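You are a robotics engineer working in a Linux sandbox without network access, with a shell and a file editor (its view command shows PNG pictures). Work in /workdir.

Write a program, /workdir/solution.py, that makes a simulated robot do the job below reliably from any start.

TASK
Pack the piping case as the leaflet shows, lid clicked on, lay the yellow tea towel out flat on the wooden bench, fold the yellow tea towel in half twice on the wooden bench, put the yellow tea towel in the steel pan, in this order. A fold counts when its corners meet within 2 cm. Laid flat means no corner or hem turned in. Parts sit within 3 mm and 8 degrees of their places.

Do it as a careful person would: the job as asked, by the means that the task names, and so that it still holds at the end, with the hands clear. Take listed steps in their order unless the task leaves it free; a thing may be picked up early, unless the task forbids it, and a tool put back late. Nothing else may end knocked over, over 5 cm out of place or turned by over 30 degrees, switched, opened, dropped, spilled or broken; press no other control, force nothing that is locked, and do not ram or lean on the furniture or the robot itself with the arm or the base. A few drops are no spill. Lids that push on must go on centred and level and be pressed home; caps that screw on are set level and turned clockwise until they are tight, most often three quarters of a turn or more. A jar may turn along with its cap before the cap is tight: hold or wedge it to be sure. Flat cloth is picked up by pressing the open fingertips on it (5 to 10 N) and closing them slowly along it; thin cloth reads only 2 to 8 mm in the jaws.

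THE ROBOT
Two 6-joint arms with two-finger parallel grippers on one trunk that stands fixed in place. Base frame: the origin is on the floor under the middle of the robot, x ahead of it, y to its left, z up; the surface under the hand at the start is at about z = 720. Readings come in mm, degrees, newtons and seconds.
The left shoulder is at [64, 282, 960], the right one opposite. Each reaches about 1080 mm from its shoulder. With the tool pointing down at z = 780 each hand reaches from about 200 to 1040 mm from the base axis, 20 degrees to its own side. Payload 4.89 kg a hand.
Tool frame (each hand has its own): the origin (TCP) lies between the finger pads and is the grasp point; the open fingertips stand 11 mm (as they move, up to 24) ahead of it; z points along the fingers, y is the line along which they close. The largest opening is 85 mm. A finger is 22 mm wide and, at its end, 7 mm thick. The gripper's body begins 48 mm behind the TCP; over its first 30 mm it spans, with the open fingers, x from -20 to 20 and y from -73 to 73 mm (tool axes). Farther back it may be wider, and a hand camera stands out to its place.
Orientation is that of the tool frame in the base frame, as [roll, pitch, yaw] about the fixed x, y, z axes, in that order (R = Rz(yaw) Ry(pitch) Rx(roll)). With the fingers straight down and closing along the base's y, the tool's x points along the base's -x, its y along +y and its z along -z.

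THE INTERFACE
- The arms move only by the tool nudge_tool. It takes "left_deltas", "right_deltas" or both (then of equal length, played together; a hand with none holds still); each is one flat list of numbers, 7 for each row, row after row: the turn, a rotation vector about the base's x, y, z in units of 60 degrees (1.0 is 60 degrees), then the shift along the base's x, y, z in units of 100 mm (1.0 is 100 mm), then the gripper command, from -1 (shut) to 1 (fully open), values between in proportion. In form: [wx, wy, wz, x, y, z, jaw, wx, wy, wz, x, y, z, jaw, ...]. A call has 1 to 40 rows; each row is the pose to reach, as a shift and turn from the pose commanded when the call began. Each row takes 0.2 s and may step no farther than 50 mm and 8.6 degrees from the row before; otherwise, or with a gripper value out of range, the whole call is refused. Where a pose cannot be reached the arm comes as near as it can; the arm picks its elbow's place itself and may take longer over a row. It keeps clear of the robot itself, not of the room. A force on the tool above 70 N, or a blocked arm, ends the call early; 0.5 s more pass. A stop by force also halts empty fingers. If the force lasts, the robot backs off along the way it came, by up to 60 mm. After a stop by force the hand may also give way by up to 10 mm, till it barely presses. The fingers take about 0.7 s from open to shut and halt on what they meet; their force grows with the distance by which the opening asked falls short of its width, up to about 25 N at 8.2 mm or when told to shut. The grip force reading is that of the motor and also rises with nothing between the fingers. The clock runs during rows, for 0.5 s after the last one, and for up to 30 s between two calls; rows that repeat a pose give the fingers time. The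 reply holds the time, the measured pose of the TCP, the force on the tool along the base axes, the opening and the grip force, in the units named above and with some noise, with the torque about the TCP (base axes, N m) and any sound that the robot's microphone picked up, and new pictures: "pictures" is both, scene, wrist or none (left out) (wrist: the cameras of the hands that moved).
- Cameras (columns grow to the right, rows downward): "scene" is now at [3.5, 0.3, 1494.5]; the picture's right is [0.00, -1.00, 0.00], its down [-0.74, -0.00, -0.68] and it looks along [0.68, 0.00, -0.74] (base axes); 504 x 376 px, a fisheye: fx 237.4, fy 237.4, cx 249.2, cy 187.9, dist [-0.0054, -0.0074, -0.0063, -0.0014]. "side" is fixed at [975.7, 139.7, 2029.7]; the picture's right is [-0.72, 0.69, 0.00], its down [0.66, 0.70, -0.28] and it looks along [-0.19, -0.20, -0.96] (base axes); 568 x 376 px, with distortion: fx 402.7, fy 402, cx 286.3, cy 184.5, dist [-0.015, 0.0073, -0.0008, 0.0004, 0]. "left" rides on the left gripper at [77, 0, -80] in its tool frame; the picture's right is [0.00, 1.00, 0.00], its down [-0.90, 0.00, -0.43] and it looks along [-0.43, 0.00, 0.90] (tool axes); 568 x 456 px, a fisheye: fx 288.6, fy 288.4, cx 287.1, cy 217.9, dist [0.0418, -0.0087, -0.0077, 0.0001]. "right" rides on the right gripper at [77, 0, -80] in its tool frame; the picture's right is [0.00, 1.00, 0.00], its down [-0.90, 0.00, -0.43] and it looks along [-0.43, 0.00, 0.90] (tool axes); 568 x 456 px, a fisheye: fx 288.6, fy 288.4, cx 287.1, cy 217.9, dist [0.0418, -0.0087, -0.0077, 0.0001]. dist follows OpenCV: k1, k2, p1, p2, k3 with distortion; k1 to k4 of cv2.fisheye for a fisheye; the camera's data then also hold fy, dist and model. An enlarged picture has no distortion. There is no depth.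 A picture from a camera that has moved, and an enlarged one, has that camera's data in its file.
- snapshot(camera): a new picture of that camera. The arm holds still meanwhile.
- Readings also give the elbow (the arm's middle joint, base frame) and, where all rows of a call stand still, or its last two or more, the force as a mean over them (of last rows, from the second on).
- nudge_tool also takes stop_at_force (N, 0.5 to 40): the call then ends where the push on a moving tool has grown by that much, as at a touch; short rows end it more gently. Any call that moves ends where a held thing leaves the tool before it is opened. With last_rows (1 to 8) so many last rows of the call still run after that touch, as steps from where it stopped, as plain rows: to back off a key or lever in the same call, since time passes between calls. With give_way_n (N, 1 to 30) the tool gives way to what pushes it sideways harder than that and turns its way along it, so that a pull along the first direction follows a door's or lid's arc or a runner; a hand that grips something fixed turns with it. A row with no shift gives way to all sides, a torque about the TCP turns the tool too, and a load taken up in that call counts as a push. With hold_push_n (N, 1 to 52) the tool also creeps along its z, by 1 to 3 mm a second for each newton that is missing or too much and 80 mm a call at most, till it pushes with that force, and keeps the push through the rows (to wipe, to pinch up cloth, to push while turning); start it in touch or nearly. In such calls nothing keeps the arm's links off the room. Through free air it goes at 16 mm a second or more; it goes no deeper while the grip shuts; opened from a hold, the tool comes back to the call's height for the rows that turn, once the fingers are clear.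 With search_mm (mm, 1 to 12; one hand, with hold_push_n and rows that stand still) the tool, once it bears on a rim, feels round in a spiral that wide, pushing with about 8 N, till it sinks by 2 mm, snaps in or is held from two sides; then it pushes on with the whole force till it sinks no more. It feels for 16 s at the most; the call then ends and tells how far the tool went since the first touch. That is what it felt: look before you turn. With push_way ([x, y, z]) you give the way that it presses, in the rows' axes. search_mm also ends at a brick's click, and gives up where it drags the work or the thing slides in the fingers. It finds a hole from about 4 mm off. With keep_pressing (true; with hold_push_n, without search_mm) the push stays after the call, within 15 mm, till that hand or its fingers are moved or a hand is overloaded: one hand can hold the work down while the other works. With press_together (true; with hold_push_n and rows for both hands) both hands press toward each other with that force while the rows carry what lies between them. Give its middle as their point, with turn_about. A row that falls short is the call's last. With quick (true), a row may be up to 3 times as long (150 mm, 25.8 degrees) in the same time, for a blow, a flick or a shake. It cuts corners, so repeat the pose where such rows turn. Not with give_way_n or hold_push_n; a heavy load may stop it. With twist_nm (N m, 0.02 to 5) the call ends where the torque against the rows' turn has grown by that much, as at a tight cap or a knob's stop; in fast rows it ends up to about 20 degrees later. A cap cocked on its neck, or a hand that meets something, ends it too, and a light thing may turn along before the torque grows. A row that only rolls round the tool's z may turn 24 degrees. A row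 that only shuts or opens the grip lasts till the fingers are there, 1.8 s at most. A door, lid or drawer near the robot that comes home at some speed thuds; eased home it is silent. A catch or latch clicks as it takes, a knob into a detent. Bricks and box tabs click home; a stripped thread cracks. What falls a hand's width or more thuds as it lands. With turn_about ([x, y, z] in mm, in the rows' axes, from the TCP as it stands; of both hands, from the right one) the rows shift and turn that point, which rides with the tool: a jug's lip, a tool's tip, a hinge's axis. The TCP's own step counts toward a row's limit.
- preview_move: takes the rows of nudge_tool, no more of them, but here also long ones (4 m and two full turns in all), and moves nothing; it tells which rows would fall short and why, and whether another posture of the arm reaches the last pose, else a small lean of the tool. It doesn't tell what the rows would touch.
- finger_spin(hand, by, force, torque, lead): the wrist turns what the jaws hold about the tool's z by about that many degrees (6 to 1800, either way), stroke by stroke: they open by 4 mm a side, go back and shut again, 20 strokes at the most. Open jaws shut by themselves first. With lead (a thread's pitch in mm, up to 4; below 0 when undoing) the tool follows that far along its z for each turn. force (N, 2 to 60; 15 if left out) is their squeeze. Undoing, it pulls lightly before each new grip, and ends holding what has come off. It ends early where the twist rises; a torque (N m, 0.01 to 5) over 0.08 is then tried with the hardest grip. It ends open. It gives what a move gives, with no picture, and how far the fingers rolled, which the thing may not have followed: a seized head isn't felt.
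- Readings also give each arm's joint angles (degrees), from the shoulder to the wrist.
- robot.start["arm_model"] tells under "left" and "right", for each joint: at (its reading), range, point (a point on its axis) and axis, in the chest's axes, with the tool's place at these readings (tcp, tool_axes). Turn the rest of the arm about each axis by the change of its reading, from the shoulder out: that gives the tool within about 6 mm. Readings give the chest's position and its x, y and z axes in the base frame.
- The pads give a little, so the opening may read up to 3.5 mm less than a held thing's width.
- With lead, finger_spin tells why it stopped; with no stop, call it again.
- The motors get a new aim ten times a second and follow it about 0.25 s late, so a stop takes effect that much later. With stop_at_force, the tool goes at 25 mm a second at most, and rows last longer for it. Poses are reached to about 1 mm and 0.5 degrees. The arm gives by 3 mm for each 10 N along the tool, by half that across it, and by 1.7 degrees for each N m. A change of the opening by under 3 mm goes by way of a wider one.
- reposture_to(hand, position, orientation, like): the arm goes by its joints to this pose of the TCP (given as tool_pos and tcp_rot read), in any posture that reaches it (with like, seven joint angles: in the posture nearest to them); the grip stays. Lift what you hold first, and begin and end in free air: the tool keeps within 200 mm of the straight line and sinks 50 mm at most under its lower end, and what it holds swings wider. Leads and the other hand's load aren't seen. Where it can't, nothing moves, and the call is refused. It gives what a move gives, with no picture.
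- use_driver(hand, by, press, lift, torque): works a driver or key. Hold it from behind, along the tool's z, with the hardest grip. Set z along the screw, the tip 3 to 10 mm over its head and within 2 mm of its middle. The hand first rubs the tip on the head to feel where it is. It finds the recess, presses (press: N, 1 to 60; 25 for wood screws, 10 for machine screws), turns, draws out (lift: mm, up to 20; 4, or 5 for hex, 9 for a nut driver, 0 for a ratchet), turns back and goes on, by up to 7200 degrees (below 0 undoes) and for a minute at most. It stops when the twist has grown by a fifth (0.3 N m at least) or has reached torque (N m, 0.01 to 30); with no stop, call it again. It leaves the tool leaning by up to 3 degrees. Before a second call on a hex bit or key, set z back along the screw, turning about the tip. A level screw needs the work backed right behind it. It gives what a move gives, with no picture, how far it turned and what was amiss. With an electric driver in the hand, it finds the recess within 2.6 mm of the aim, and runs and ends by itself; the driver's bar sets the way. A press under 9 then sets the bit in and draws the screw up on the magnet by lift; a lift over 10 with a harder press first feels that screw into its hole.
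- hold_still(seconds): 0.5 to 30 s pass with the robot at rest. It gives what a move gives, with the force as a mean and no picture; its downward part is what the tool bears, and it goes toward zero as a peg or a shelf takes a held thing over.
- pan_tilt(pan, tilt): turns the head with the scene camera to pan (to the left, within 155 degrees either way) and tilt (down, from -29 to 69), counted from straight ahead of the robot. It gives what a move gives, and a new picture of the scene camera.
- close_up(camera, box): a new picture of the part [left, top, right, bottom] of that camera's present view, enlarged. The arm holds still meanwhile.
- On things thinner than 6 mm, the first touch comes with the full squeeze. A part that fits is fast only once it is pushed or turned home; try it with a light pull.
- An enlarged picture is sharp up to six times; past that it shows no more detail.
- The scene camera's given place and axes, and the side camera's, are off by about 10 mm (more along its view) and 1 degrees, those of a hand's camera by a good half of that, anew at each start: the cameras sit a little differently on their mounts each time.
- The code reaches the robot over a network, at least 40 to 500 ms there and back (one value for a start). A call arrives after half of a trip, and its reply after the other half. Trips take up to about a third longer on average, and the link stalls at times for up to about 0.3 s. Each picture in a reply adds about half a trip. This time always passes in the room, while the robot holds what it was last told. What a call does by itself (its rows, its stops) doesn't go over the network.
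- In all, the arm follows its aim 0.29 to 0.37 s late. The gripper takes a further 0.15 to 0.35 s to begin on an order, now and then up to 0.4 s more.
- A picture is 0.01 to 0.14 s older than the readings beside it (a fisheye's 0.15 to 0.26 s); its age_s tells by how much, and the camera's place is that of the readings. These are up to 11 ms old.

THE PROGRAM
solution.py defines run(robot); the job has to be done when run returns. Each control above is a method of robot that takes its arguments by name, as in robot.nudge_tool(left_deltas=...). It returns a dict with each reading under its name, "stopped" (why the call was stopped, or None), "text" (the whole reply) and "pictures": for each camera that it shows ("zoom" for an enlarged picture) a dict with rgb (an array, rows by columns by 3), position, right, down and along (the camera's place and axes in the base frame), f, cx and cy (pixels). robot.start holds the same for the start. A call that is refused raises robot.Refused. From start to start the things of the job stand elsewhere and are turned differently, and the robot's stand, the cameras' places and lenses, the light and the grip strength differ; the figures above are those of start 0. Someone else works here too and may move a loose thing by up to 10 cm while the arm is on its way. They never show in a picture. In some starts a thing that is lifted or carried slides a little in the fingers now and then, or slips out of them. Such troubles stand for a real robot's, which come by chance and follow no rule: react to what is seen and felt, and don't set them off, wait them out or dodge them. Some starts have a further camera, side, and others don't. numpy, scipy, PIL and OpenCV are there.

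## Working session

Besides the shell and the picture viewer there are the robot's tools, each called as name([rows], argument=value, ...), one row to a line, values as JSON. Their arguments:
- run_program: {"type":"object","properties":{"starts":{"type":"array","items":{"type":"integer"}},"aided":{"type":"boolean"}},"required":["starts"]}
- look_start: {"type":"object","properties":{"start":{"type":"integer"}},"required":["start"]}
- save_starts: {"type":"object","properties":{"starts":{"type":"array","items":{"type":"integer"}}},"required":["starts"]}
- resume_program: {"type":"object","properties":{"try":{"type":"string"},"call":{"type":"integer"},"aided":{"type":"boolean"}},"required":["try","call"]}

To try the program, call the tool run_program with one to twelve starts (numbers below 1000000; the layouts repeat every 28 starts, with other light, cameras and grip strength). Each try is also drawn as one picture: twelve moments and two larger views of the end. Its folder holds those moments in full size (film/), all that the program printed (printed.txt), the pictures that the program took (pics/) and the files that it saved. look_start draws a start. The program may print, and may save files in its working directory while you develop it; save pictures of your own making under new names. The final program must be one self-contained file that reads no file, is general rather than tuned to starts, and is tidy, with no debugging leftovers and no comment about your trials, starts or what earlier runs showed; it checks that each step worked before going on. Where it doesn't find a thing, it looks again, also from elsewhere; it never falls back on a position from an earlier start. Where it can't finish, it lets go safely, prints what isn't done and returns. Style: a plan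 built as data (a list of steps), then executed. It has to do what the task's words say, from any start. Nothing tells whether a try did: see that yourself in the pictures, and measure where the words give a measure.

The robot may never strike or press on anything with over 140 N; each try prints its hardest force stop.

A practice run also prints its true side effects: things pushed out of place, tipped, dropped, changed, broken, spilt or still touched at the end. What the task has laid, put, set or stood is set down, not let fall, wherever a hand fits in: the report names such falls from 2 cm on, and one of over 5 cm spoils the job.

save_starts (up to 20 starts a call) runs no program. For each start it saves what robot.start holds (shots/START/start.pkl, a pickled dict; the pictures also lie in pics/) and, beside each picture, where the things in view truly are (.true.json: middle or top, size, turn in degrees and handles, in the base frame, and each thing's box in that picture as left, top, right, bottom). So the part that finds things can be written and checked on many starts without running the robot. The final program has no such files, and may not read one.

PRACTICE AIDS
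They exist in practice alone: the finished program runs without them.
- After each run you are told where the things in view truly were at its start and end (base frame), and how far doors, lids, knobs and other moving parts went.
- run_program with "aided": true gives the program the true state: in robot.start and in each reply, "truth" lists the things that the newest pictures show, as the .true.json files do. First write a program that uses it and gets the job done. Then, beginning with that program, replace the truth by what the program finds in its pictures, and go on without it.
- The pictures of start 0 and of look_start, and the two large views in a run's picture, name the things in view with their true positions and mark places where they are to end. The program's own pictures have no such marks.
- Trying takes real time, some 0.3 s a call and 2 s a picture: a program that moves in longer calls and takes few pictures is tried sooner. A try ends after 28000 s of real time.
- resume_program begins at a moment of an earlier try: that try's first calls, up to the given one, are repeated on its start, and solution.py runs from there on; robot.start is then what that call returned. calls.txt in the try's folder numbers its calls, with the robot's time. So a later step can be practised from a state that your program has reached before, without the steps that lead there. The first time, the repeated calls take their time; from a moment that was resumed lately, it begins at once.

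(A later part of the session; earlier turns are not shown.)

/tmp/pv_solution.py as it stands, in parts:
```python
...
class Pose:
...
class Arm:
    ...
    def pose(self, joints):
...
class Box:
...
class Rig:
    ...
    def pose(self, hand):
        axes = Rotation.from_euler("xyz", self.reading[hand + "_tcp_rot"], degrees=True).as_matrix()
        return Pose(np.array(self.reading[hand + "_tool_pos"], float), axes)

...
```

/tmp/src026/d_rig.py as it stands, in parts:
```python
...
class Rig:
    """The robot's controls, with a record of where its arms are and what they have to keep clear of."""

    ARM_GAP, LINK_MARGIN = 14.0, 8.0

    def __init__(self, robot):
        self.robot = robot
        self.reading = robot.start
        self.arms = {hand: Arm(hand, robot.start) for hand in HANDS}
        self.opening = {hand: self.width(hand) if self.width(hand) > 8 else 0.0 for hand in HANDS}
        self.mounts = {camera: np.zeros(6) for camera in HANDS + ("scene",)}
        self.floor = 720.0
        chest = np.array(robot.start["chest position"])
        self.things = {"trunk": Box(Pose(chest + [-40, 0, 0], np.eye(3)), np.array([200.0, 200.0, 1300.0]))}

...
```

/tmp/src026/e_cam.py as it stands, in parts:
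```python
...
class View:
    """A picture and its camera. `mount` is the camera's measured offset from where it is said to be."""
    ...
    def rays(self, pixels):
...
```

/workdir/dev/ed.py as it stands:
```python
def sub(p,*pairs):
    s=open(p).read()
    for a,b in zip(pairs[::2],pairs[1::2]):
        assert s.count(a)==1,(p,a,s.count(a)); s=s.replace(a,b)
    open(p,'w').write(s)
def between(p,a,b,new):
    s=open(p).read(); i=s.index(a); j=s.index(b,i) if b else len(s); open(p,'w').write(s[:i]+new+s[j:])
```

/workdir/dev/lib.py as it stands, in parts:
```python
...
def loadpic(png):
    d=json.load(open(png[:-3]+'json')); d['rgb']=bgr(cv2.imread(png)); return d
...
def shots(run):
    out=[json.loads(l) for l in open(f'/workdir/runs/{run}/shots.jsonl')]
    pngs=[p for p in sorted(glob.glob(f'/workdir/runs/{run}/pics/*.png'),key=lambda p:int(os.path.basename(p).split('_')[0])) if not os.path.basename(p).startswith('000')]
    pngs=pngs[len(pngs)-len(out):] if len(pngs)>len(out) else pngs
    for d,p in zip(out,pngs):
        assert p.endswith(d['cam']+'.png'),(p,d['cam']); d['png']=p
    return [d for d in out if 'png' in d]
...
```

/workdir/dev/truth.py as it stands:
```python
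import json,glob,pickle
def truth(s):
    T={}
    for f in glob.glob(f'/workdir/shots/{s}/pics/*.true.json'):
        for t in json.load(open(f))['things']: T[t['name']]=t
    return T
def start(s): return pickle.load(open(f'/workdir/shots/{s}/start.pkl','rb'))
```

```bash
cd /workdir; sed -n 75,154p src/e_cam.py; python - <<'E'
exec(open('/workdir/dev/lib.py').read())
np.set_printoptions(suppress=True,precision=0)
def hit(v,px,z):
    r=v.rays(np.array(px,float)); return v.pose.p+r*((z-v.pose.p[2])/r[...,2])[...,None]
v=View('side',start(22)['pictures']['side'],np.zeros(6)); print(hit(v,[(296,81),(274,20),(530,3)],798))
v=View('side',start(26)['pictures']['side'],np.zeros(6)); print(hit(v,[(340,326),(20,316)],798))
v=View('left',loadpic('runs/029_start22/pics/031_left.png'),np.zeros(6)); print(hit(v,[(260,5)],805)); 
for px in [(245,150),(272,150),(245,300),(273,300),(237,400),(318,345),(300,333),(255,410),(250,370),(272,370)]:
    r=v.rays(np.array(px,float)); t=(np.array([-40,0])-v.pose.p[:2])@r[:2]/(r[:2]@r[:2]); print(px,v.pose.p+r*t)
E
```

```text
            local = np.concatenate([flat / aside * np.sin(angle), np.cos(angle)], -1)
        return (local / np.linalg.norm(local, axis=-1, keepdims=True)) @ self.pose.r.T

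    def on_level(self, pixels, z):
        rays = self.rays(pixels)
        return self.pose.p + rays * (z - self.pose.p[2]) / np.minimum(rays[..., 2:], -1e-3)

    def cast(self, points, z):
        """Where the camera sees these points against the level z."""
        away = np.asarray(points, float) - self.pose.p
        return self.pose.p + away * (z - self.pose.p[2]) / np.minimum(away[..., 2:], -1e-3)

    def sample(self, image, pixels, nearest=False, outside=0):
        """The image's values at any array of pixel places."""
        pixels = np.asarray(pixels, np.float32)
        grid = pixels if pixels.ndim == 3 else pixels.reshape(-1, 1, 2)
        values = cv2.remap(image, grid, None, cv2.INTER_NEAREST if nearest else cv2.INTER_LINEAR,
                           borderMode=cv2.BORDER_CONSTANT, borderValue=outside)
        return values.reshape(pixels.shape[:-1] + image.shape[2:])

    def sees(self, points):
        return self.sample(self.hidden, self.project(points), nearest=True, outside=1) == 0

    def flatten(self, sheet, image=None):
        """The picture as it would lie on the sheet, and where on the sheet it sees anything."""
        pixels = self.project(sheet.points())
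        seen = self.sample(self.hidden, pixels, nearest=True, outside=1) == 0
        return self.sample(self.rgb if image is None else image, pixels), seen

    def box_around(self, points):
        """The square of pixels that holds these points, moved into the picture."""
        pixels = self.project(points)
        low, high, limit = pixels.min(0), pixels.max(0), np.array(self.rgb.shape[1::-1]) - 1
        side = min(max((high - low).max(), limit[0] / 6), limit.min())
        corner = np.clip((low + high - side) / 2, 0, limit - side)
        return [*corner, *(corner + side)]

    def hide(self, centres, radii):
        """Marks what lies behind these spheres as hidden."""
        ring = np.stack([np.cos(np.arange(12) * np.pi / 6), np.sin(np.arange(12) * np.pi / 6)], 1)
        for centre, radius in zip(centres, radii):
            away = centre - self.pose.p
            if np.linalg.norm(away) > max(1.5 * radius, 135) and unit(away) @ self.pose.r[:, 2] > 0.3:
                across = unit(np.cross(away, self.pose.r[:, 0]))
                self._hide_hull(centre + ring @ np.array([across, unit(np.cross(away, across))]) * (1.15 * radius + 4))

    def without(self, solids):
        """The same view with these convex solids, given by their corners, marked as hidden too."""
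        view = copy.copy(self)
        view.hidden = self.hidden.copy()
        for corners in solids:
            corners = corners[corners[:, 2] < self.pose.p[2] - 10]
            if len(corners) > 2:
                rim = Rim(self, corners, 8.0)
                cv2.fillPoly(view.hidden, [np.clip(self.project(rim.points), -3000, 3000).astype(np.int32)], 1)
        return view

    def hide_gripper(self, tool, opening, slack):
        """Marks what lies behind the camera's own gripper as hidden."""
        end, half = finger_reach(opening), opening / 2
        for side in (-1, 1):
            stations = [(12 + slack, half - slack, half + 8 + slack, end + slack),
                        (12 + slack, half - slack, half + 17 + slack, end - 36),
                        (20 + slack, 0.6 * half - slack, 38 + 0.9 * half, end - 62), (23, 0, 64 + 0.4 * half, -75)]
            for pair in zip(stations, stations[1:]):
                self._hide_hull(tool.to_base([(x * s, y * side, z) for x, inner, outer, z in pair
                                              for s in (-1, 1) for y in (inner, outer)]))
        self._hide_hull(tool.to_base([(x, y, z) for x in (-22, 22) for y in (-34, 34) for z in (-48, -75)]))

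    def _hide_hull(self, points):
        pixels = np.clip(self.project(points), -3000, 3000).astype(np.int32)
        cv2.fillConvexPoly(self.hidden, cv2.convexHull(pixels), 1)


def camera_pose(target, distance, yaw, slant=0.0, aim=14.0):
    """The tool pose from which its camera sees `target` that far away, `slant` degrees off straight down
    toward `yaw`, and `aim` degrees above the picture's middle, well clear of the fingers."""
    axes = pointing_down(yaw, slant + aim - 25.5)
    sight = heading(yaw) * math.sin(math.radians(slant)) - UP * math.cos(math.radians(slant))
    return Pose(np.asarray(target, float) - sight * distance - axes @ [77.0, 0.0, -80.0], axes)
[[ 169. -578.  798.]
 [-121. -564.  798.]
 [ 178.  463.  798.]]
[[ 143. -556.  798.]
 [ 176.  182.  798.]]
[[-90.  -2. 805.]]
(245, 150) [ -63.   38. 1148.]
(272, 150) [ -40.    0. 1147.]
(245, 300) [ -64.   39. 1393.]
(273, 300) [ -40.   -0. 1394.]
(237, 400) [ -73.   60. 1584.]
(318, 345) [  14.  -52. 1473.]
(300, 333) [ -10.  -33. 1453.]
(255, 410) [ -60.   31. 1611.]
(250, 370) [ -62.   36. 1523.]
(272, 370) [ -42.    3. 1525.]
```

```bash
cd /workdir; grep -n "trunk" -r src dev/*.py | head; cat src/g_survey.py
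```

```text
src/d_rig.py:34:        self.things = {"trunk": Box(Pose(chest + [-40, 0, 0], np.eye(3)), np.array([200.0, 200.0, 1300.0]))}
# ---------------------------------------------------------------- finding the things of the job

BENCH = (695.0, 1200.0, 1.0)
LEAFLET = (193.0, 420.0, 265.0)
LEAFLET_LEAN = 27.0
PAN = (215.0, 275.0, 40.0)
BOARD = (220.0, 240.0, 8.0)
CASE = (200.0, 112.0, 13.0)
LID = (194.0, 106.0, 57.0)
KNOB = (54.0, 15.0, 26.0)
DISC_RADIUS = 16.9
PEG_PLACES = np.array([(38.0 * (k - 2), 24.0, 0.0) for k in range(5)] + [(38.0 * (k - 1.5), -24.0, 0.0) for k in range(4)])
PEGS = [f"peg {k}" for k in range(len(PEG_PLACES))]

# Hue, and brightness beside that of the wood.
COLOURS = {"brown": (19, 0.45), "pink": (340, 1.0), "purple": (278, 0.55), "blue": (225, 0.65), "teal": (177, 0.6),
           "green": (122, 0.55), "yellow": (48, 1.0), "orange": (25, 1.0), "red": (3, 0.8)}
WARM = ("brown", "yellow", "orange", "red")


def vivid(view):
    """Where a picture is more strongly coloured than the wood, the floor and the cloth are."""
    warm = float(np.clip(view.wood_saturation + 0.13, 0.58, 0.74))
    needed = np.interp(view.hue, [0, 8, 14, 42, 48, 58, 74, 290, 320, 340, 360],
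                       [0.45, warm - 0.08, warm, warm, 0.74, 0.74, 0.3, 0.26, 0.15, 0.19, 0.45])
    return ramp(view.saturation - needed, -0.05, 0.07) * ramp(view.saturation * view.brightness, 0.06, 0.12)


def typical_hue(hues):
    rough = bearing(np.mean([heading(hue) for hue in hues], 0))
    return (rough + np.median(wrap(hues - rough))) % 360


def colour_at(views, points):
    """The hue and the brightness that these points have in the views that see them."""
    hues, brightness = [], []
    for view in views:
        pixels = view.project(points[view.sees(points)])
        if len(pixels):
            hues += list(view.sample(view.hue, pixels, nearest=True))
            brightness += list(view.sample(view.brightness, pixels))
    return (typical_hue(np.array(hues)), float(np.median(brightness))) if hues else None


def colour_mismatch(colour, shade):
    hue, brightness = shade
    return (wrap(colour[0] - hue) / (12 if abs(wrap(hue - 20)) < 45 else 22)) ** 2 + (math.log(colour[1] / brightness) / 0.5) ** 2


def piping_tip(pose, nose=5.3):
    return Cone(pose, 12.0, 16.0, 43.0, nose)


def resting_tip(xy, yaw, tilt, ground, nose=5.3):
    """A tip that touches the ground, with its middle over xy and its nose tilted from upright toward `yaw`."""
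    axes = turn(UP, yaw) @ turn([0, 1, 0], tilt)
    tip = piping_tip(Pose(at_height(xy, 0) - axes[:, 2] * 21.5, axes), nose)
    return piping_tip(tip.pose.shifted(UP * (ground - tip.corners()[:, 2].min())), nose)


class Scene:
    """What stands on the bench. All that is found goes into the rig's record of things to keep clear of."""

    def __init__(self, rig):
        self.rig, self.things, self.floor = rig, rig.things, rig.floor
        self.bench = None
        self.pegs = {}
        self.shades = {hand: COLOURS for hand in HANDS}
        self.packed = []
        self.is_closed = False

    def area(self, scale):
        return Sheet.around(self.bench.pose.p, (BENCH[0] + 160, BENCH[1] + 160), scale, self.bench.yaw)

    def on_bench(self, margin):
        return lambda points: self.bench.plan_distance(points) < -margin

    def support(self, xy):
        """The name of what a small thing at this place lies on."""
        under = [name for name in ("case", "board") if name in self.things and self.things[name].plan_distance(xy) < 4]
        return under[0] if under else "bench"

    def ground(self, xy):
        return self.floor if self.support(xy) == "bench" else self.things[self.support(xy)].top

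    def taken(self):
        """The part of the bench's level that is no free bench, the towel aside."""
        sheet = self.area(4.0)
        points = sheet.points() + UP * 4
        taken = self.bench.plan_distance(points) > 0
        for name, thing in self.things.items():
            if name != "towel":
                taken |= np.minimum(thing.plan_distance(points), thing.distance(points)) < (45 if name in self.loose_colours() else 1)
        return Region(sheet, taken)

    def loose_colours(self):
        return [name for name in COLOURS if name not in self.packed]

    def without(self, views, *names, margin=4.0):
        solids = [self.things[name].corners(margin) for name in names if name in self.things]
        return [view.without(solids) for view in views]

    def find_box(self, views, measures, size, base, least, near=None):
        """A box of this size whose top shows high in one of the measures; None if none scores at least so much."""
        def top(values):
            return [Box.standing(values, values[2], size, base).outline(base + height)]

        length, width, height = size
        layers = [(base + height, patch(length - 8, width - 8), border(length + 8, width + 8, 22))]
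        area = self.area(4.0) if near is None else Sheet.around(near, (length + width + 200,) * 2, 4.0)
        place, score, measure = max(((*match_stencil(views, area, measure, layers, math.hypot(length, width) / 2 + 40, range(0, 180, 4),
                                                     self.on_bench(min(length, width) / 4)), measure) for measure in measures),
                                    key=lambda match: match[1])
        log('  box',size,round(score,2),measure.__name__)
        if score < least:
            return None
        place = fit_outline(views, top, place, np.array([15.0, 15.0, 4.0]), (14, 8, 5), 9.0, measure).values
        return Box.standing(place, place[2], size, base)

    # ---- the furniture

    def find_bench(self, views):
        depth, length, _ = BENCH
        layers = [(self.floor, border(depth - 160, length - 160, 75), border(depth + 10, length + 10, 75))]
        area = Sheet.around((700, 0, self.floor), (2200, 3000), 14.0)
        place, score = match_stencil(views, area, wood, layers, 800, range(0, 180, 3))
        if score < 0.35:
            return False
        place[2] = wrap(place[2] + (180 if heading(place[2])[:2] @ place[:2] < 0 else 0))
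        self.bench = Box.standing(place, place[2], BENCH, self.floor - 1)
        return True

    def refine_bench(self, views):
        def solid(values):
            return [Box.standing(values, values[2], BENCH, self.floor - 1).outline(self.floor)]

        fit = fit_outline(views, solid, [*self.bench.pose.p[:2], self.bench.yaw], np.array([30.0, 30.0, 3.0]),
                          (50, 25, 12, 7), 25.0, wood)
        self.bench = Box.standing(fit.values, fit.values[2], BENCH, self.floor - 1)
        for name, side in (("furniture on the left", 1), ("furniture on the right", -1)):
            middle = self.bench.pose.to_base([0, side * (BENCH[1] / 2 + 405), 0])
            self.things[name] = Box.standing(middle, self.bench.yaw, (BENCH[0] + 160, 800, 50), self.floor)

    def find_leaflet(self, views):
        depth, width, height = LEAFLET
        slope = math.tan(math.radians(LEAFLET_LEAN))
        layers = [(self.floor, patch(30, width, (17, 0)), patch(30, width, (-17, 0)))]
        for rise in (30, 90, 160):
            strip, wider = patch(30, width, (slope * rise, 0)), patch(30, width + 100, (slope * rise, 0))
            layers.append((self.floor + rise, strip, lambda x, y, a=strip, b=wider: b(x, y) & ~a(x, y)))

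        def front(values):
            corners = [(slope * rise, side * width / 2, rise) for side in (-1, 1) for rise in (0, height)]
            return [Pose(at_height(values, self.floor), turn(UP, values[2])).to_base(corners)]

        views = self.without(views, "pan", "case")
        place, score = match_stencil(views, self.area(5.0), colourless, layers, 300,
                                     self.bench.yaw + np.arange(-45, 46, 3), self.on_bench(60))
        if score < 0.3:
            return False
        place = fit_outline(views, front, place, np.array([20.0, 20.0, 8.0]), (35, 20, 10), 15.0, colourless).values
        foot = Pose(at_height(place, self.floor), turn(UP, place[2]))
        face = foot.r @ turn([0, 1, 0], LEAFLET_LEAN)
        slant = height / math.cos(math.radians(LEAFLET_LEAN))
        self.things["leaflet"] = Box(Pose(foot.p + face @ [10, 0, slant / 2], face), np.array([20.0, width + 6, slant]))
        self.things["leaflet's back"] = Box.standing(foot.to_base([depth - 35, 0, 0]), place[2], (70, width, height), self.floor)
        return True

    # ---- the case

    @property
    def case(self):
        box = self.things["case"]
        return Pose(at_height(box.pose.p, box.top), box.pose.r)

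    def set_case(self, place):
        self.things["case"] = Box.standing(place, place[2], CASE, self.floor)
        for name, peg in zip(PEGS, PEG_PLACES):
            self.things[name] = Cone(Pose(self.case.to_base(peg), self.case.r), 10.0, 4.0, 19.0, 5.0)
        for colour in self.packed:
            self.things[colour] = piping_tip(self.seat(colour))

    def seat(self, colour):
        return self.things[PEGS[self.pegs[colour]]].pose

    def find_case(self, views):
        def discs(x, y, radius=14):
            return np.min([np.hypot(x - peg[0], y - peg[1]) for peg in PEG_PLACES], 0) < radius

        layers = [(self.floor + CASE[2], lambda x, y: patch(*CASE[:2])(x, y) & ~discs(x, y, 19), discs)]
        place, score = match_stencil(views, self.area(3.0), colourless, layers, 118,
                                     range(0, 360, 4), self.on_bench(20))
        if score > 0.4:
            self.set_case(place)
        return score > 0.4

    def fit_case(self, views, calibrate=(), reaches=(6, 3)):
        """Measures the case by its coloured discs, and with it how the cameras to calibrate sit on their mounts."""
        def discs(values):
            for view in views:
                if view.camera in calibrate:
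                    view.remount(values[3:].reshape(-1, 6)[calibrate.index(view.camera)])
            top = Pose(at_height(values, self.floor + CASE[2]), turn(UP, values[2]))
            return [top.to_base(peg + circle(DISC_RADIUS)) for peg in PEG_PLACES]

        guess = np.concatenate([[*self.case.p[:2], self.things["case"].yaw], *(self.rig.mounts[hand] for hand in calibrate)])
        spread = np.array([12.0, 12.0, 3.0] + [5.0, 5.0, 6.0, 0.5, 0.5, 0.5] * len(calibrate))
        rough = fit_outline(views, discs, guess, spread, reaches, 6.0, lambda view: -colourless(view))
        return fit_outline(views, discs, rough.values, spread, (3, 1.5), 3.5, tolerance=0.6)

    def check_case(self, view, update=True):
        """Measures the case anew in a close picture; False if it is not there any more."""
        fit = self.fit_case(self.without([view], *PEGS, *self.packed, margin=0.8))
        log('  casefit',np.round(fit.values-[*self.case.p[:2],self.things["case"].yaw],1),round(fit.agreement,2),round(fit.coverage,2))
        if update and fit.agreement > 0.6 and fit.coverage > 0.12:
            self.set_case(fit.values)
        return fit.agreement > 0.55

    def name_pegs(self, views):
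        colours = [colour_at(views, self.case.to_base(peg + circle(13.0))) for peg in PEG_PLACES]
        if None in colours:
            return False
        names = list(COLOURS)
        rows, columns = linear_sum_assignment([[colour_mismatch(colour, COLOURS[name]) for name in names] for colour in colours])
        self.pegs = {names[column]: int(row) for row, column in zip(rows, columns)}
        for hand in HANDS:
            own = [view for view in views if view.camera == hand]
            self.shades[hand] = {name: colour_at(own, self.seat(name).p + circle(13.0)) or COLOURS[name] for name in names}
        return True

    def tinted(self, view, colour):
        """Where a picture shows this colour, in shade or as bright as the same camera saw it on the case."""
        off = np.minimum(*(abs(wrap(view.hue - shades[colour][0])) for shades in (COLOURS, self.shades[view.camera])))
        return (vivid(view) * ramp(off, *((16, 9) if colour in WARM else (36, 24)))).astype(np.float32)

    def mismatches(self, views, tip):
        """How badly the tip's colour in these pictures fits that of each loose tip; None if they do not show it."""
        points = tip.pose.to_base(np.vstack([circle(radius, z) for radius, z in ((9.5, 7), (9.5, 14), (7, 21), (5, 29))]))
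        hues, glare, brightness = [], [], []
        for view in views:
            pixels = view.project(points[view.sees(points)])
            pixels = pixels[view.sample(vivid(view).astype(np.float32), pixels) > 0.3] if len(pixels) else pixels
            if len(pixels) > 10:
                hues += list(view.sample(view.hue, pixels, nearest=True))
                glare += list(view.sample(view.rgb, pixels, nearest=True).max(1))
                brightness += list(view.sample(view.brightness, pixels))
        if not hues:
            return None
        seen = typical_hue(np.array(hues)[np.array(glare) <= max(np.percentile(glare, 15), 240)]), np.median(brightness)
        return {name: colour_mismatch(seen, COLOURS[name]) for name in self.loose_colours()}

    # ---- the other things

    def find_pan(self, views, least=0.55, near=None):
        pan = self.find_box(self.without(views, "leaflet", "case"), (pale, white), PAN, self.floor, least, near)
        if pan:
            self.things["pan"] = Tray(pan.pose, pan.size)
        return pan is not None

    def set_lid(self, pose):
        """`pose` is that of the middle of the lid's top face."""
        self.things["lid"] = Box(pose.advanced(-LID[2] / 2), np.array(LID))
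        self.things["knob"] = Box(pose.advanced(KNOB[2] / 2), np.array(KNOB))

    def find_lid(self, views):
        lid = self.find_box(self.without(views, "leaflet", "case", "pan"), (pale, white), LID, self.floor + BOARD[2], 0.45)
        if lid:
            self.set_lid(lid.pose.advanced(LID[2] / 2))
        return lid is not None

    def find_board(self, views):
        board = self.find_box(self.without(views, "leaflet", "lid", "pan"), (dark_grey,), BOARD, self.floor, 0.35)
        if board:
            self.things["board"] = board
        return board is not None

    def follow_closed_case(self, views):
        """Notices if the closed case has been moved, as far as these pictures show it."""
        lid, views = self.things["lid"], self.without(views, "leaflet", "pan")
        found = self.find_box(views, (pale, white), LID, lid.top - LID[2], 0.62, lid.pose.p)
        if found and dist(found.pose.p, lid.pose.p) > 20 and all(
                any(view.sees(box.outline(lid.top)).all() for view in views) for box in (lid, found)):
            log('CASE MOVED',found.pose.p-lid.pose.p)
            self.set_lid(found.pose.advanced(LID[2] / 2))
            self.things["case"] = Box.standing(found.pose.p, found.yaw, CASE, self.floor)

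    def find_towel(self, views):
        sheet = self.area(2.0)
        sheet.frame.p[2] = self.floor + 2
        cloth = Cloth.find(self.without(views, "leaflet", "case", "lid"), sheet)
        if cloth:
            self.things["towel"] = cloth
        return cloth

    # ---- the tips

    def measure_tip(self, views, colour, near, search, known=None):
        """The tip of this colour within `search` mm of a place, and how well it fits the pictures (1 at best).

        From aslant a tip that stands looks much like one that lies, so how it was `known` to be counts too.
        """
        ground, matches = self.ground(near), []
        sheet = Sheet.around(at_height(near, ground + 14), (2 * search + 110,) * 2, 1.25)
        flats = [view.flatten(sheet, self.tinted(view, colour)) for view in views]
        for yaw, tilt in [(0, 0)] + [(yaw, 103) for yaw in range(0, 360, 20)]:
            corners, score = resting_tip(near, yaw, tilt, ground).corners(), 0.0
            for view, (values, seen) in zip(views, flats):
                inside = np.zeros((89, 89), np.uint8)
                outline = (view.cast(corners, ground + 14) - sheet.frame.p)[:, :2] / sheet.scale + 44
                cv2.fillConvexPoly(inside, cv2.convexHull(np.round(outline).astype(np.int32)), 1)
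                around = cv2.dilate(inside, np.ones((9, 9))) - inside
                kernel = (inside / inside.sum() - around / around.sum()).astype(np.float32)
                score = score + cv2.filter2D(((values - 0.3) * seen).astype(np.float32), -1, kernel) / len(views)
            score = np.where(np.linalg.norm(sheet.points() - sheet.frame.p, axis=-1) < search, score, -1)
            row, column = np.unravel_index(np.argmax(score), score.shape)
            matches.append((score[row, column], sheet.to_base([column, row])[:2], yaw, tilt))
        fits = [(0.0, 0.0, None)]
        for score, xy, yaw, tilt in [matches[0], max(matches[1:], key=lambda match: match[0])]:
            if score < 0.15:
                continue
            ground = self.ground(xy)
            fit = fit_outline(views, lambda v: [resting_tip(v, v[2], v[3], ground, v[4]).corners()], [*xy, yaw, tilt, 5.3],
                              np.array([5.0, 5.0, 25.0, 4.0 if tilt else 0.01, 0.5]), (4, 2.5, 1.5), 2.5, tolerance=0.7)
            tip, quality = resting_tip(fit.values, *fit.values[2:4], ground, fit.values[4]), (score + fit.agreement) / 2
            unchanged = known is not None and dist(known.middle, tip.middle) < 18 and known.axis @ tip.axis > 0.8
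            fits.append((quality + 0.15 * unchanged, quality, tip))
        _, quality, tip = max(fits, key=lambda fit: fit[0])
        return tip, quality

    def find_tips(self, views):
        """Finds the tips that are not packed yet."""
        views = self.without(self.without(views, "leaflet", "lid", *self.packed), "case", *PEGS, margin=-1.0)
        names, sheet, found = self.loose_colours(), self.area(3.0), []
        sheet.frame.p[2] += 18
        for name in names:
            values = merged(views, sheet, lambda view: self.tinted(view, name))[0] * self.on_bench(-15)(sheet.points())
            blobs = cv2.GaussianBlur(values, (0, 0), 2.2) - cv2.GaussianBlur(values, (0, 0), 7)
            peaks = np.argwhere((blobs == cv2.dilate(blobs, np.ones((11, 11)))) & (blobs > 0.1))
            for row, column in sorted(peaks, key=lambda peak: -blobs[tuple(peak)])[:4]:
                place = sheet.to_base([column, row])
                best = sorted((view for view in views if view.sees(place + circle(14.0)).mean() > 0.6),
                              key=lambda view: dist(view.pose.p, place) / unit(view.pose.p - place)[2] ** 3)[:2]
                tip, quality = self.measure_tip(best, name, place, 16.0) if best else (None, 0)
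                mismatches = quality > 0.4 and self.mismatches(best, tip)
                if mismatches:
                    in_the_cloth = name in WARM and self.things["towel"].plan_distance(place) < -15
                    found.append((quality - 0.35 * in_the_cloth, tip, mismatches))
        found.sort(key=lambda item: -item[0])
        found = [item for k, item in enumerate(found) if all(dist(item[1].middle, better[1].middle) > 17 for better in found[:k])]
        costs = np.array([[min(mismatches[name] + 10 * (1 - quality), 9) for name in names]
                          for quality, _, mismatches in found]).reshape(len(found), len(names))
        for name in names:
            self.things.pop(name, None)
        for row, column in zip(*linear_sum_assignment(costs)):
            if costs[row, column] < 9:
                self.things[names[column]] = found[row][1]

    # ---- looking round

    def overview(self, places=((-150, -390), (90, -390), (90, 0), (-150, 0), (-150, 370), (90, 370)), distance=430.0, swing=0.0):
        """Pictures from high over these places of the bench, given from its middle to the back and to the left."""
        views = [self.rig.look_at(self.bench.pose.to_base([back, left, 0]), distance, yaw=self.bench.yaw + swing, aim=8.0)
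                 for back, left in places]
        return [view for view in views if view]

    def keep_above(self, height):
        self.things["unexplored"] = Box.standing(self.bench.pose.p, self.bench.yaw, (*BENCH[:2], height), self.floor)

    def locate_bench(self):
        rig = self.rig
        views = [rig.view_of(camera, rig.robot.start["pictures"][camera]) for camera in ("scene",) + HANDS]
        rig.move({hand: [Pose(at_height(rig.pose(hand).p, rig.resting_pose(hand).p[2]), rig.pose(hand).r)] for hand in HANDS})
        for pan in (0, -45, 45, None):
            if self.find_bench(views):
                return
            if pan is not None:
                rig.reading = rig.robot.pan_tilt(pan=pan, tilt=48)
                views.append(rig.look("scene"))
        raise Failed("the wooden bench is not in sight")

    def calibrate(self):
        """Measures the case from several sides, which also shows how the hands' cameras sit on their mounts."""
        views = []
        for hand in sorted(HANDS, key=self.rig.is_parked):
            outward = bearing(self.case.p - self.rig.arms[hand].base)
            for swing, distance, slant, aim in ((-65, 240, 0, 4), (0, 300, 20, 20), (65, 240, 0, 12)):
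                views.append(self.rig.look_at(self.case.p, distance, (hand,), outward + swing, slant, aim))
        views = [view for view in views if view]
        hands = tuple(hand for hand in HANDS if any(view.camera == hand for view in views))
        if not views:
            return False
        self.find_case(views)
        fit = self.fit_case(views, hands, (17, 12, 8, 5))
        if fit.agreement < 0.6:
            return False
        self.set_case(fit.values[:3])
        self.rig.mounts.update(zip(hands, fit.values[3:].reshape(-1, 6)))
        return self.name_pegs(views)

    def survey(self):
        self.locate_bench()
        views = []
        for swing in (0, 50, -50):
            self.keep_above(LEAFLET[2] + 15)
            views += self.overview(swing=swing)
            self.refine_bench(views)
            if self.find_case(views) and self.find_pan(views) and self.find_leaflet(views):
                self.keep_above(LID[2] + KNOB[2] + 15)
                if self.pegs or self.calibrate():
                    for view in views:
                        view.remount(self.rig.mounts[view.camera])
                    self.refine_bench(views)
                    if self.find_pan(views) and self.find_leaflet(views) and self.find_lid(views) and self.find_towel(views):
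                        self.find_board(views)
                        self.find_tips(views)
                        del self.things["unexplored"]
                        return
        raise Failed("the case, its lid, the leaflet, the towel and the pan were not all found")

    def look_again(self, swing=0.0, closely=False):
        """Looks over the whole bench for the loose things, and if asked from close by round the lid."""
        self.keep_above(LID[2] + KNOB[2] + 15)
        views = self.overview(swing=swing)
        if closely:
            back, left, _ = self.bench.pose.to_local(self.things["lid"].pose.p)
            views += self.overview([(back + b, left + a) for a in (-170, 0, 170) for b in (-250, -60)], 270.0, -swing)
        del self.things["unexplored"]
        self.find_pan(views)
        self.find_lid(views)
        self.find_towel(views)
        if self.find_case(views):
            for _ in range(2):
                view = self.rig.look_at(self.case.p, 220.0)
                if view:
                    self.set_case(self.fit_case(self.without([view], *PEGS, *self.packed), reaches=(12, 8, 4)).values)
        self.find_tips(views)
```

```bash
cd /workdir; cat dev/kinall.sh; python - <<'E'
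exec(open('/workdir/dev/ed.py').read())
sub('src/d_rig.py','''    ARM_GAP, LINK_MARGIN = 14.0, 8.0
''','''    ARM_GAP, LINK_MARGIN = 14.0, 8.0
    TRUNK = {"crossbeam": ((28, 0, -182), (300, 1160, 40)), "mast": ((-90, 0, 200), (90, 90, 720)),
             "head": ((-45, 0, 560), (150, 160, 170))}
''','''{"trunk": Box(Pose(chest + [-40, 0, 0], np.eye(3)), np.array([200.0, 200.0, 1300.0]))}''','''{name: Box(Pose(chest + middle, np.eye(3)), np.array(size, float)) for name, (middle, size) in self.TRUNK.items()}''')
E
time bash dev/kinall.sh 22 26 27 4 7 21 9 25
```

```text
#!/bin/bash
# usage: [OPT=-L] kinall.sh N...
export OMP_NUM_THREADS=1 OPENBLAS_NUM_THREADS=1
cd /workdir; printf '%s\n' "$@" | xargs -P2 -n1 python dev/t_kin.py $OPT 2>&1 | tr -d "'," | cut -c1-260 | sort -n
4 OK cpu30 move290 gap11 clear16 costs [35 51 300 117 97 216 4] []
7 Failed(the towel does not lie flat) in lay_flat cpu183 move1237 gap8 clear31 costs [33 52 253 12 33 52 253 12 33 52 253 12 33 52 253 12 33 52 253 12 33 52 253 12 33 52 253 12 33 52 253 12 33 52 253 12 33 52 253 12 33 52 253 12 33 52 253 12] ["TROUBLE Blocked
9 OK cpu28 move256 gap14 clear13 costs [31 93 165 138 133 8] []
21 OK cpu20 move252 gap31 clear9 costs [30 65 200 135 317 72] []
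22 Failed(the towel does not lie flat) in lay_flat cpu376 move3016 gap18 clear24 costs [69 516 69 516 69 516 69 516 69 0 72 516 69 516 69 516 69 516 69 0 72 516 69 516 69 516 69 516 69 0 72 516 69 516 69 516 69 516 69 0 72 516 69 516 69 516 69 516 69 0 72 516 
25 OK cpu29 move257 gap32 clear13 costs [27 51 165 102 132 9] []
26 OK cpu21 move248 gap23 clear18 costs [31 122 267 122 150 51] []
27 OK cpu28 move249 gap34 clear18 costs [0 66 186 124 120 42] []
real	6m16.290s
user	11m13.703s
sys	0m11.845s
```

```bash
cd /workdir; grep -n "TRUNK" src/d_rig.py; head -24 /tmp/kin7.txt | cut -c1-260; echo; head -24 /tmp/kin22.txt | cut -c1-260
```

```text
25:    TRUNK = {"crossbeam": ((28, 0, -182), (300, 1160, 40)), "mast": ((-90, 0, 200), (90, 90, 720)),
36:        self.things = {name: Box(Pose(chest + middle, np.eye(3)), np.array(size, float)) for name, (middle, size) in self.TRUNK.items()}
== lay_flat
FLAT? [169. 189. 187. 166.] needs [249. 130. 231. 153.] blunt 27 wavy 27 area 0.239 room 58 1.0
HEMS [([694, 61], 90, 0.2)]
CORNERS [([694, 61], 90, 0.2)]
VARY
  plan 40 40 6 [33, 34, 34, 35] 1
SCHEME 33 {'right': ([694, 24, 721], 90)} [118. 120.] -90  130.0 0 {'r': [0, 0, 0, 0, 0, 0, 0, 0, 0, 0, 0, 0, 0, 0, 0]}
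  PINCH right 0 2.4 25.0 0 7.0
PEEK 
ENDS [([-2, 0], 0.3)]
VARY
  plan 280 232 10 [52, 53, 85] 1
SCHEME 52 {'left': ([562, -80, 721], 135)} [46. 16.] 0 edge 120.0 441 {'r': [0, 0, 0, 0, 0, 0, 0, 0, 0, 0, 0], 'l': [0, 0, 0, 0, 0, 0, 0, 0, 0, 0, 0]}
  PINCH left 0 2.4 25.0 0 7.0
  span 445 expected 441
PEEK taut
PEEK 
NEXT right [([-2, 69], 0.2, 348, np.float64(6.0)), ([-2, -70], 0.3, 244, np.float64(6.0))]
VARY
  plan 64 64 8 [256, 253, 257] 2
SCHEME 253 {'left': ([537, -98, 721], -188)} [230. 192.] -90  7.0 351 {'r': [0, 0, 0, 0, 0, 12, 24, 12, 12, 12, 12, 15, 15, 15, 12], 'l': [0, 0, 0, 0, 0, 12, 12, 12, 24, 36, 36, 45, 45, 33, 24]}
  PINCH left 0 2.4 25.0 0 7.0
  span 371 expected 351
PEEK taut

== lay_flat
FLAT? [170. 196. 195. 169.] needs [248. 123. 223. 150.] blunt 29 wavy 29 area 0.247 room 54 1.0
HEMS [([662, -546], 37, 0.3)]
CORNERS [([662, -546], 37, 0.3)]
VARY
  plan 22 20 6 [72, 73, 69, 69, 76] 1
SCHEME 69 {'right': ([633, -568, 721], 37)} [142. 112.] -90  130.0 0 {'r': [0, 0, 0, 0, 0, 0, 0, 0, 0, 0, 0, 0, 0, 0, 0]}
  PINCH right 0 2.4 25.0 0 7.0
PEEK 
ENDS [([-2, 0], 0.3)]
VARY
  plan 452 57 12 [596, 516] 1
SCHEME 516 {'left': ([415, -513, 721], 90)} [102.  40.] 15  45.0 441 {'r': [0, 0, 0, 0, 12, 12, 12, 0, 0, 0, 0, 0], 'l': [30, 36, 36, 36, 48, 48, 48, 24, 12, 0, 0, 0]}
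  PINCH left 0 2.4 25.0 0 7.0
  span 445 expected 441
PEEK taut
PEEK 
NEXT right [([-2, 70], 0.2, 363, np.float64(0.0)), ([-2, -69], 0.2, 264, np.float64(6.0))]
VARY
  plan 21 0 [] [] 0
VARY
  plan 10 10 9 [] 1
VARY
  plan 146 24 6 [72, 73, 69, 69, 76] 0
```

```bash
cd /workdir; sed -n 25,36p /tmp/kin7.txt | cut -c1-260; export OMP_NUM_THREADS=1; (timeout 200 python dev/why.py 7 > /tmp/w7.txt 2>&1 &) ; timeout 200 python dev/why.py 22 2>&1 | cut -c1-230; sleep 3; cut -c1-230 /tmp/w7.txt; cat dev/room.py | head -30
```

```text
  plan 65 62 51 [] 4
TROUBLE Blocked('there is no way to lay the towel down')
VARY
  plan 107 98 6 [13, 12, 23, 27, 33] 0
SCHEME 12 {} [285.  56.] 180  20.0 0 {'l': [12, 12, 12, 12, 12, 12, 12, 0, 0, 0, 0, 0, 0]}
PEEK 
FLAT? [334. 183. 333. 134.] needs [ 84. 136.  85. 185.] blunt 35 wavy 35 area 0.397 room -67 1.0
HEMS [([517, -294], -88, 0.4), ([702, 19], 45, 0.2), ([388, -165], 177, 0.4)]
CORNERS [([702, 19], 45, 0.2), ([517, -294], -88, 0.4), ([388, -165], 177, 0.4)]
VARY
  plan 40 40 6 [33, 34, 34, 35] 1
SCHEME 33 {'right': ([676, -7, 721], 45)} [118. 120.] -90  130.0 0 {'r': [0, 0, 0, 0, 0, 0, 0, 0, 0, 0, 0, 0, 0, 0]}
21 0 SCHEME 69 {'right': ([633, -568, 721], 37)} [142. 112.] -90  130.0 0 {'r': [0, 0, 0, 0, 0, 0, 0, 0, 0, 0, 0, 0, 0, 0, 0]}
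SCHEME 516 {'left': ([415, -513, 721], 90)} [102.  40.] 15  45.0 441 {'r': [0, 0, 0, 0, 12, 12, 12, 0, 0, 0, 0, 0], 'l': [30, 36, 36, 36, 48, 48, 48, 24, 12, 0, 0, 0]}
import sys; sys.path.insert(0,'dev')
from truth import *; from mont import *
exec(open('src/a_base.py').read());exec(open('src/b_kin.py').read())
def rect(c,size,yaw):
    a,b=heading(yaw)[:2],heading(yaw+90)[:2]
    return np.array([np.array(c[:2])+a*size[0]/2*i+b*size[1]/2*j for i,j in((1,1),(-1,1),(-1,-1),(1,-1))])
S=4;ims=[]
px=lambda P:np.stack([(1100-np.array(P)[...,1])/S,(1350-np.array(P)[...,0])/S],-1)
for s in range(28):
    T=truth(s); B=T['wooden bench']; yaw=B['yaw']-90; f=heading(yaw); l=heading(yaw+90); c=np.array(B['top'])
    m=np.zeros((340,580),np.uint8); im=np.zeros((340,580,3),np.uint8)
    def poly(P,v,col): cv2.fillPoly(m,[np.int32(px(P)*16)],v,shift=4); cv2.fillPoly(im,[np.int32(px(P)*16)],col,shift=4)
    poly(rect(c,B['size'],B['yaw']),1,(90,150,200))
    t=T.get('black pastry board',{'centre':c-33*f+335*l,'yaw':yaw-90}); poly(rect(t['centre'],[220,240],t['yaw']),0,(50,50,50))
    t=T['piping case']; poly(rect(t['centre'],t['size'],t['yaw']),0,(255,255,255))
    t=T.get('towel pan')
    if t: poly(rect(t['top'],[275,215],t['yaw']+90),0,(200,200,200))
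    poly(rect(c+207*f+70*l,[193,480],yaw),0,(180,220,220))
    d=cv2.distanceTransform(m,cv2.DIST_L2,5)*S
    out=[]
    for name,(a,b) in (('wide',(300,400)),('deep',(400,300))):
        best=None
        for dy in range(-25,26,5):
            k=np.zeros((141,141),np.uint8); P=rect([0,0],[a+16,b+16],yaw+dy); cv2.fillPoly(k,[np.int32((70-P[:,::-1]/S)*16)],1,shift=4)
            ok=cv2.erode(m,k,borderValue=0); ys,xs=np.nonzero(ok)
            if not len(ys): continue
            C=np.stack([1350-ys*S,1100-xs*S],1); Q=rect([0,0],[a-20,b-50],yaw+dy)
            r=np.maximum(np.linalg.norm(C[:,None]+Q[:2]-[60,420],axis=2).max(1),np.linalg.norm(C[:,None]+Q[2:]-[60,-420],axis=2).max(1))
            i=r.argmin()
            if best is None or r[i]<best[0]: best=(int(r[i]),dy,C[i])
```

```bash
cd /workdir; python - <<'E'
import glob,json,numpy as np
for f in sorted(glob.glob('runs/02[3-6]_start*/shots.jsonl')):
    L=[json.loads(l) for l in open(f)]; out=[]
    for name in ('towel pan','piping case','black pastry board'):
        last=None
        for d in L:
            t=d['truth'].get(name)
            if t:
                p=np.array(t.get('centre') or t['top'])
                if last is not None and np.linalg.norm(p-last)>12: out.append((name[:9],d['n'],(p-last).astype(int).tolist()))
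                last=p
    if out: print(f[5:17],L[-1]['n'],out)
E
grep -h "Displaced" runs/02[3-6]*/log.txt | wc -l; grep -h "span" runs/026*/log.txt | awk '{print $2"/"$4}' | tr '\n' ' '; cat dev/sum.py; cat dev/folds.py
```

```text
023_start45/ 329 [('piping ca', 318, [259, 0, 8])]
023_start47/ 554 [('piping ca', 420, [72, 13, 0]), ('black pas', 420, [84, 42, 0])]
026_start128 478 [('towel pan', 456, [68, -24, 0])]
24
474/441 361/351 387/366 377/366 277/267 420/441 443/441 244/252 278/267 282/267 439/441 361/351 230/267 267/267 388/441 423/441 209/252 356/366 383/366 376/366 252/267 412/441 378/441 473/441 467/441 212/252 279/267 281/267 380/366 381/366 475/441 374/351 441/441 338/252 395/441 453/441 308/252 425/441 364/351 388/366 383/366 474/441 422/441 459/441 273/252 267/267 275/267 472/441 240/252 368/366 378/366 283/267 279/267 282/267 472/441 250/252 264/267 279/267 388/366 387/366 380/366 374/366 376/366 477/441 253/252 453/441 240/252 386/366 475/441 362/351 375/366 374/366 477/441 260/252 273/267 """python dev/sum.py RUN start... : short story of the towel part"""
import sys,re
r=sys.argv[1]
for s in sys.argv[2:]:
    L=open(f'/workdir/runs/{r}_start{s}/log.txt').read().split('\n')
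    k=[i for i,l in enumerate(L) if 'lay the towel out flat' in l]
    print('####',s); out=['']; t=n=0; vary=''
    for l in L[k[0]:] if k else []:
        m=re.match(r'#(\d+) t(\d+)',l)
        if m:
            n=m[1]
            if int(m[2]): t=m[2]
            if 'stopped' in l and 'force on the tool changed' not in l and 'force on the tool change' not in l and 'the force on the to' not in l: out.append('!'+l[-100:])
            continue
        if l.startswith('TRUTH'):
            m=re.search(r'TRUTH (\w+) open (\S+) top (\d+).*13 (.*)',l); d=m[4].replace(',','')
            if m[1]=='watch': out.append(f'#{n} t{t} o{m[2]} z{m[3]} '+d)
            elif m[1]=='taut' and '-t' in r+s or m[1]=='taut': out[-1]+=f' #{n}'+d.rsplit(' ',2)[0]+']'
            continue
        if l.startswith('FLAT?'):
            m=re.search(r'needs (\[.*?\]) blunt (\S+) wavy (\d+) area (\S+) room (\S+)',l)
            if float(m[4])>0.8: out[-1]+=' F'+re.sub(r'[ .]+',' ',m[1])+f' w{m[3]} r{m[5]}'
            continue
        if l.startswith('VARY'): vary=l[5:].replace(' ',''); continue
        if l.startswith('SCHEME'):
            m=re.search(r'SCHEME (\d+) (\{.*?\}) (\[.*?\]) (.*) \{(.*)',l); hem=re.search(r' (7|20)\.0 [23]\d\d',' '+m[4])
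            out[-1]+='\n'*(len(out[-1].split('\n')[-1])>95)+' | S'+m[1]+' '+''.join(x[0] for x in re.findall(r'left|right',m[2]))+' '+re.sub(r'[ .]+',' ',m[3])+' '+m[4].replace('.0','')+(' '+vary if hem else ''); continue
        if l.startswith('  span'): out[-1]+=' sp'+l.split()[1]; continue
        if l.startswith('  PINCH'): out[-1]+=' p'+l.split()[3]; continue
        if l.startswith('NEXT'): out[-1]+=' N'+' '.join(f'({a},{b})' for a,b in re.findall(r'\], \S+ (\d+), (?:np.float\d+\()?([\d.]+)',l)); continue
        if l.startswith('FOLD?'): out[-1]+=' '+re.sub(r'[ .]+',' ',l.split(']')[0])+']'; continue
        if l.startswith(('CASE MOVED','  box','  plan','CORNERS','HEMS','  shift','ENDS','  SMOOTH','  tips')) or not l: continue
        out.append(l[:110].replace('===== ','== '))
    print('\n'.join(out[1:]))
"""python dev/folds.py RUN : signed corner offsets after the folds (along = toward the hinge), top to bottom"""
import sys,re,glob,numpy as np
np.set_printoptions(suppress=True,linewidth=200)
for f in sorted(glob.glob(f'/workdir/runs/{sys.argv[1]}_start*/log.txt')):
    L=open(f).read().split('\n'); stage=''; s=f.split('start')[1].split('/')[0]; pin=[]; vary=''
    for i,l in enumerate(L):
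        if l.startswith('====='): stage=l; pin=[]
        if l.startswith('VARY'): vary=l[5:]
        if l.startswith('SCHEME'): sch=l
        if l.startswith('  PINCH'): pin.append(l.split()[1][0]+l.split()[3])
        m=re.match(r'#(\d+)',l)
        if m: n=m[1]
        if l.startswith('TRUTH laid'): tips=np.array(eval(L[i+1].split('tips')[1]),float); C0=np.array(eval(re.search(r'corners (\[\[.*?\]\])',l)[1]),float)
        if l.startswith('TRUTH watch'): C=np.array(eval(re.search(r'corners (\[\[.*?\]\])',l)[1]),float)
        if l.startswith('FOLD?'):
            a=tips[0]-tips[1]; a[2]=0; a/=np.linalg.norm(a); x=np.array([a[1],-a[0],0]); x*=np.sign(x@(tips.mean(0)-C.mean(0)))
            e=re.search(r'\} (\[.*?\]) (\S+) (edge)?',sch); tl=re.search(r'\{(.l.*)',sch.split(e[0])[1])
            head=f"{s} #{n} {e[2]:>4}{'E' if e[3] else ' '} {' '.join(pin)} {vary} "+re.sub(r'[ .]+',' ',l.split(']')[0][5:])+']'
            if 'again' in stage:
                o=np.argsort(-C[:,2]); y=a*np.sign(a@(tips.mean(0)-C.mean(0)))
                print('F2',head,'ord',''.join(map(str,o)),'along',np.round((C[o]-C[o[-1]])@x).astype(int),'in',np.round((C[o]-C[o[-1]])@y).astype(int),'gap',round(max(np.linalg.norm(p-q) for p in C for q in C)),'held',np.round((C0[o]-C0[o[-1]])@x).astype(int))
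            else:
                out=[]
                for p,q in((0,1),(3,2)):
                    t,b=(p,q) if C[p,2]>C[q,2] else (q,p); out.append((round((C[t]-C[b])@x),round((C[t]-C[b])@a)))
                print('F1',head,out)
```

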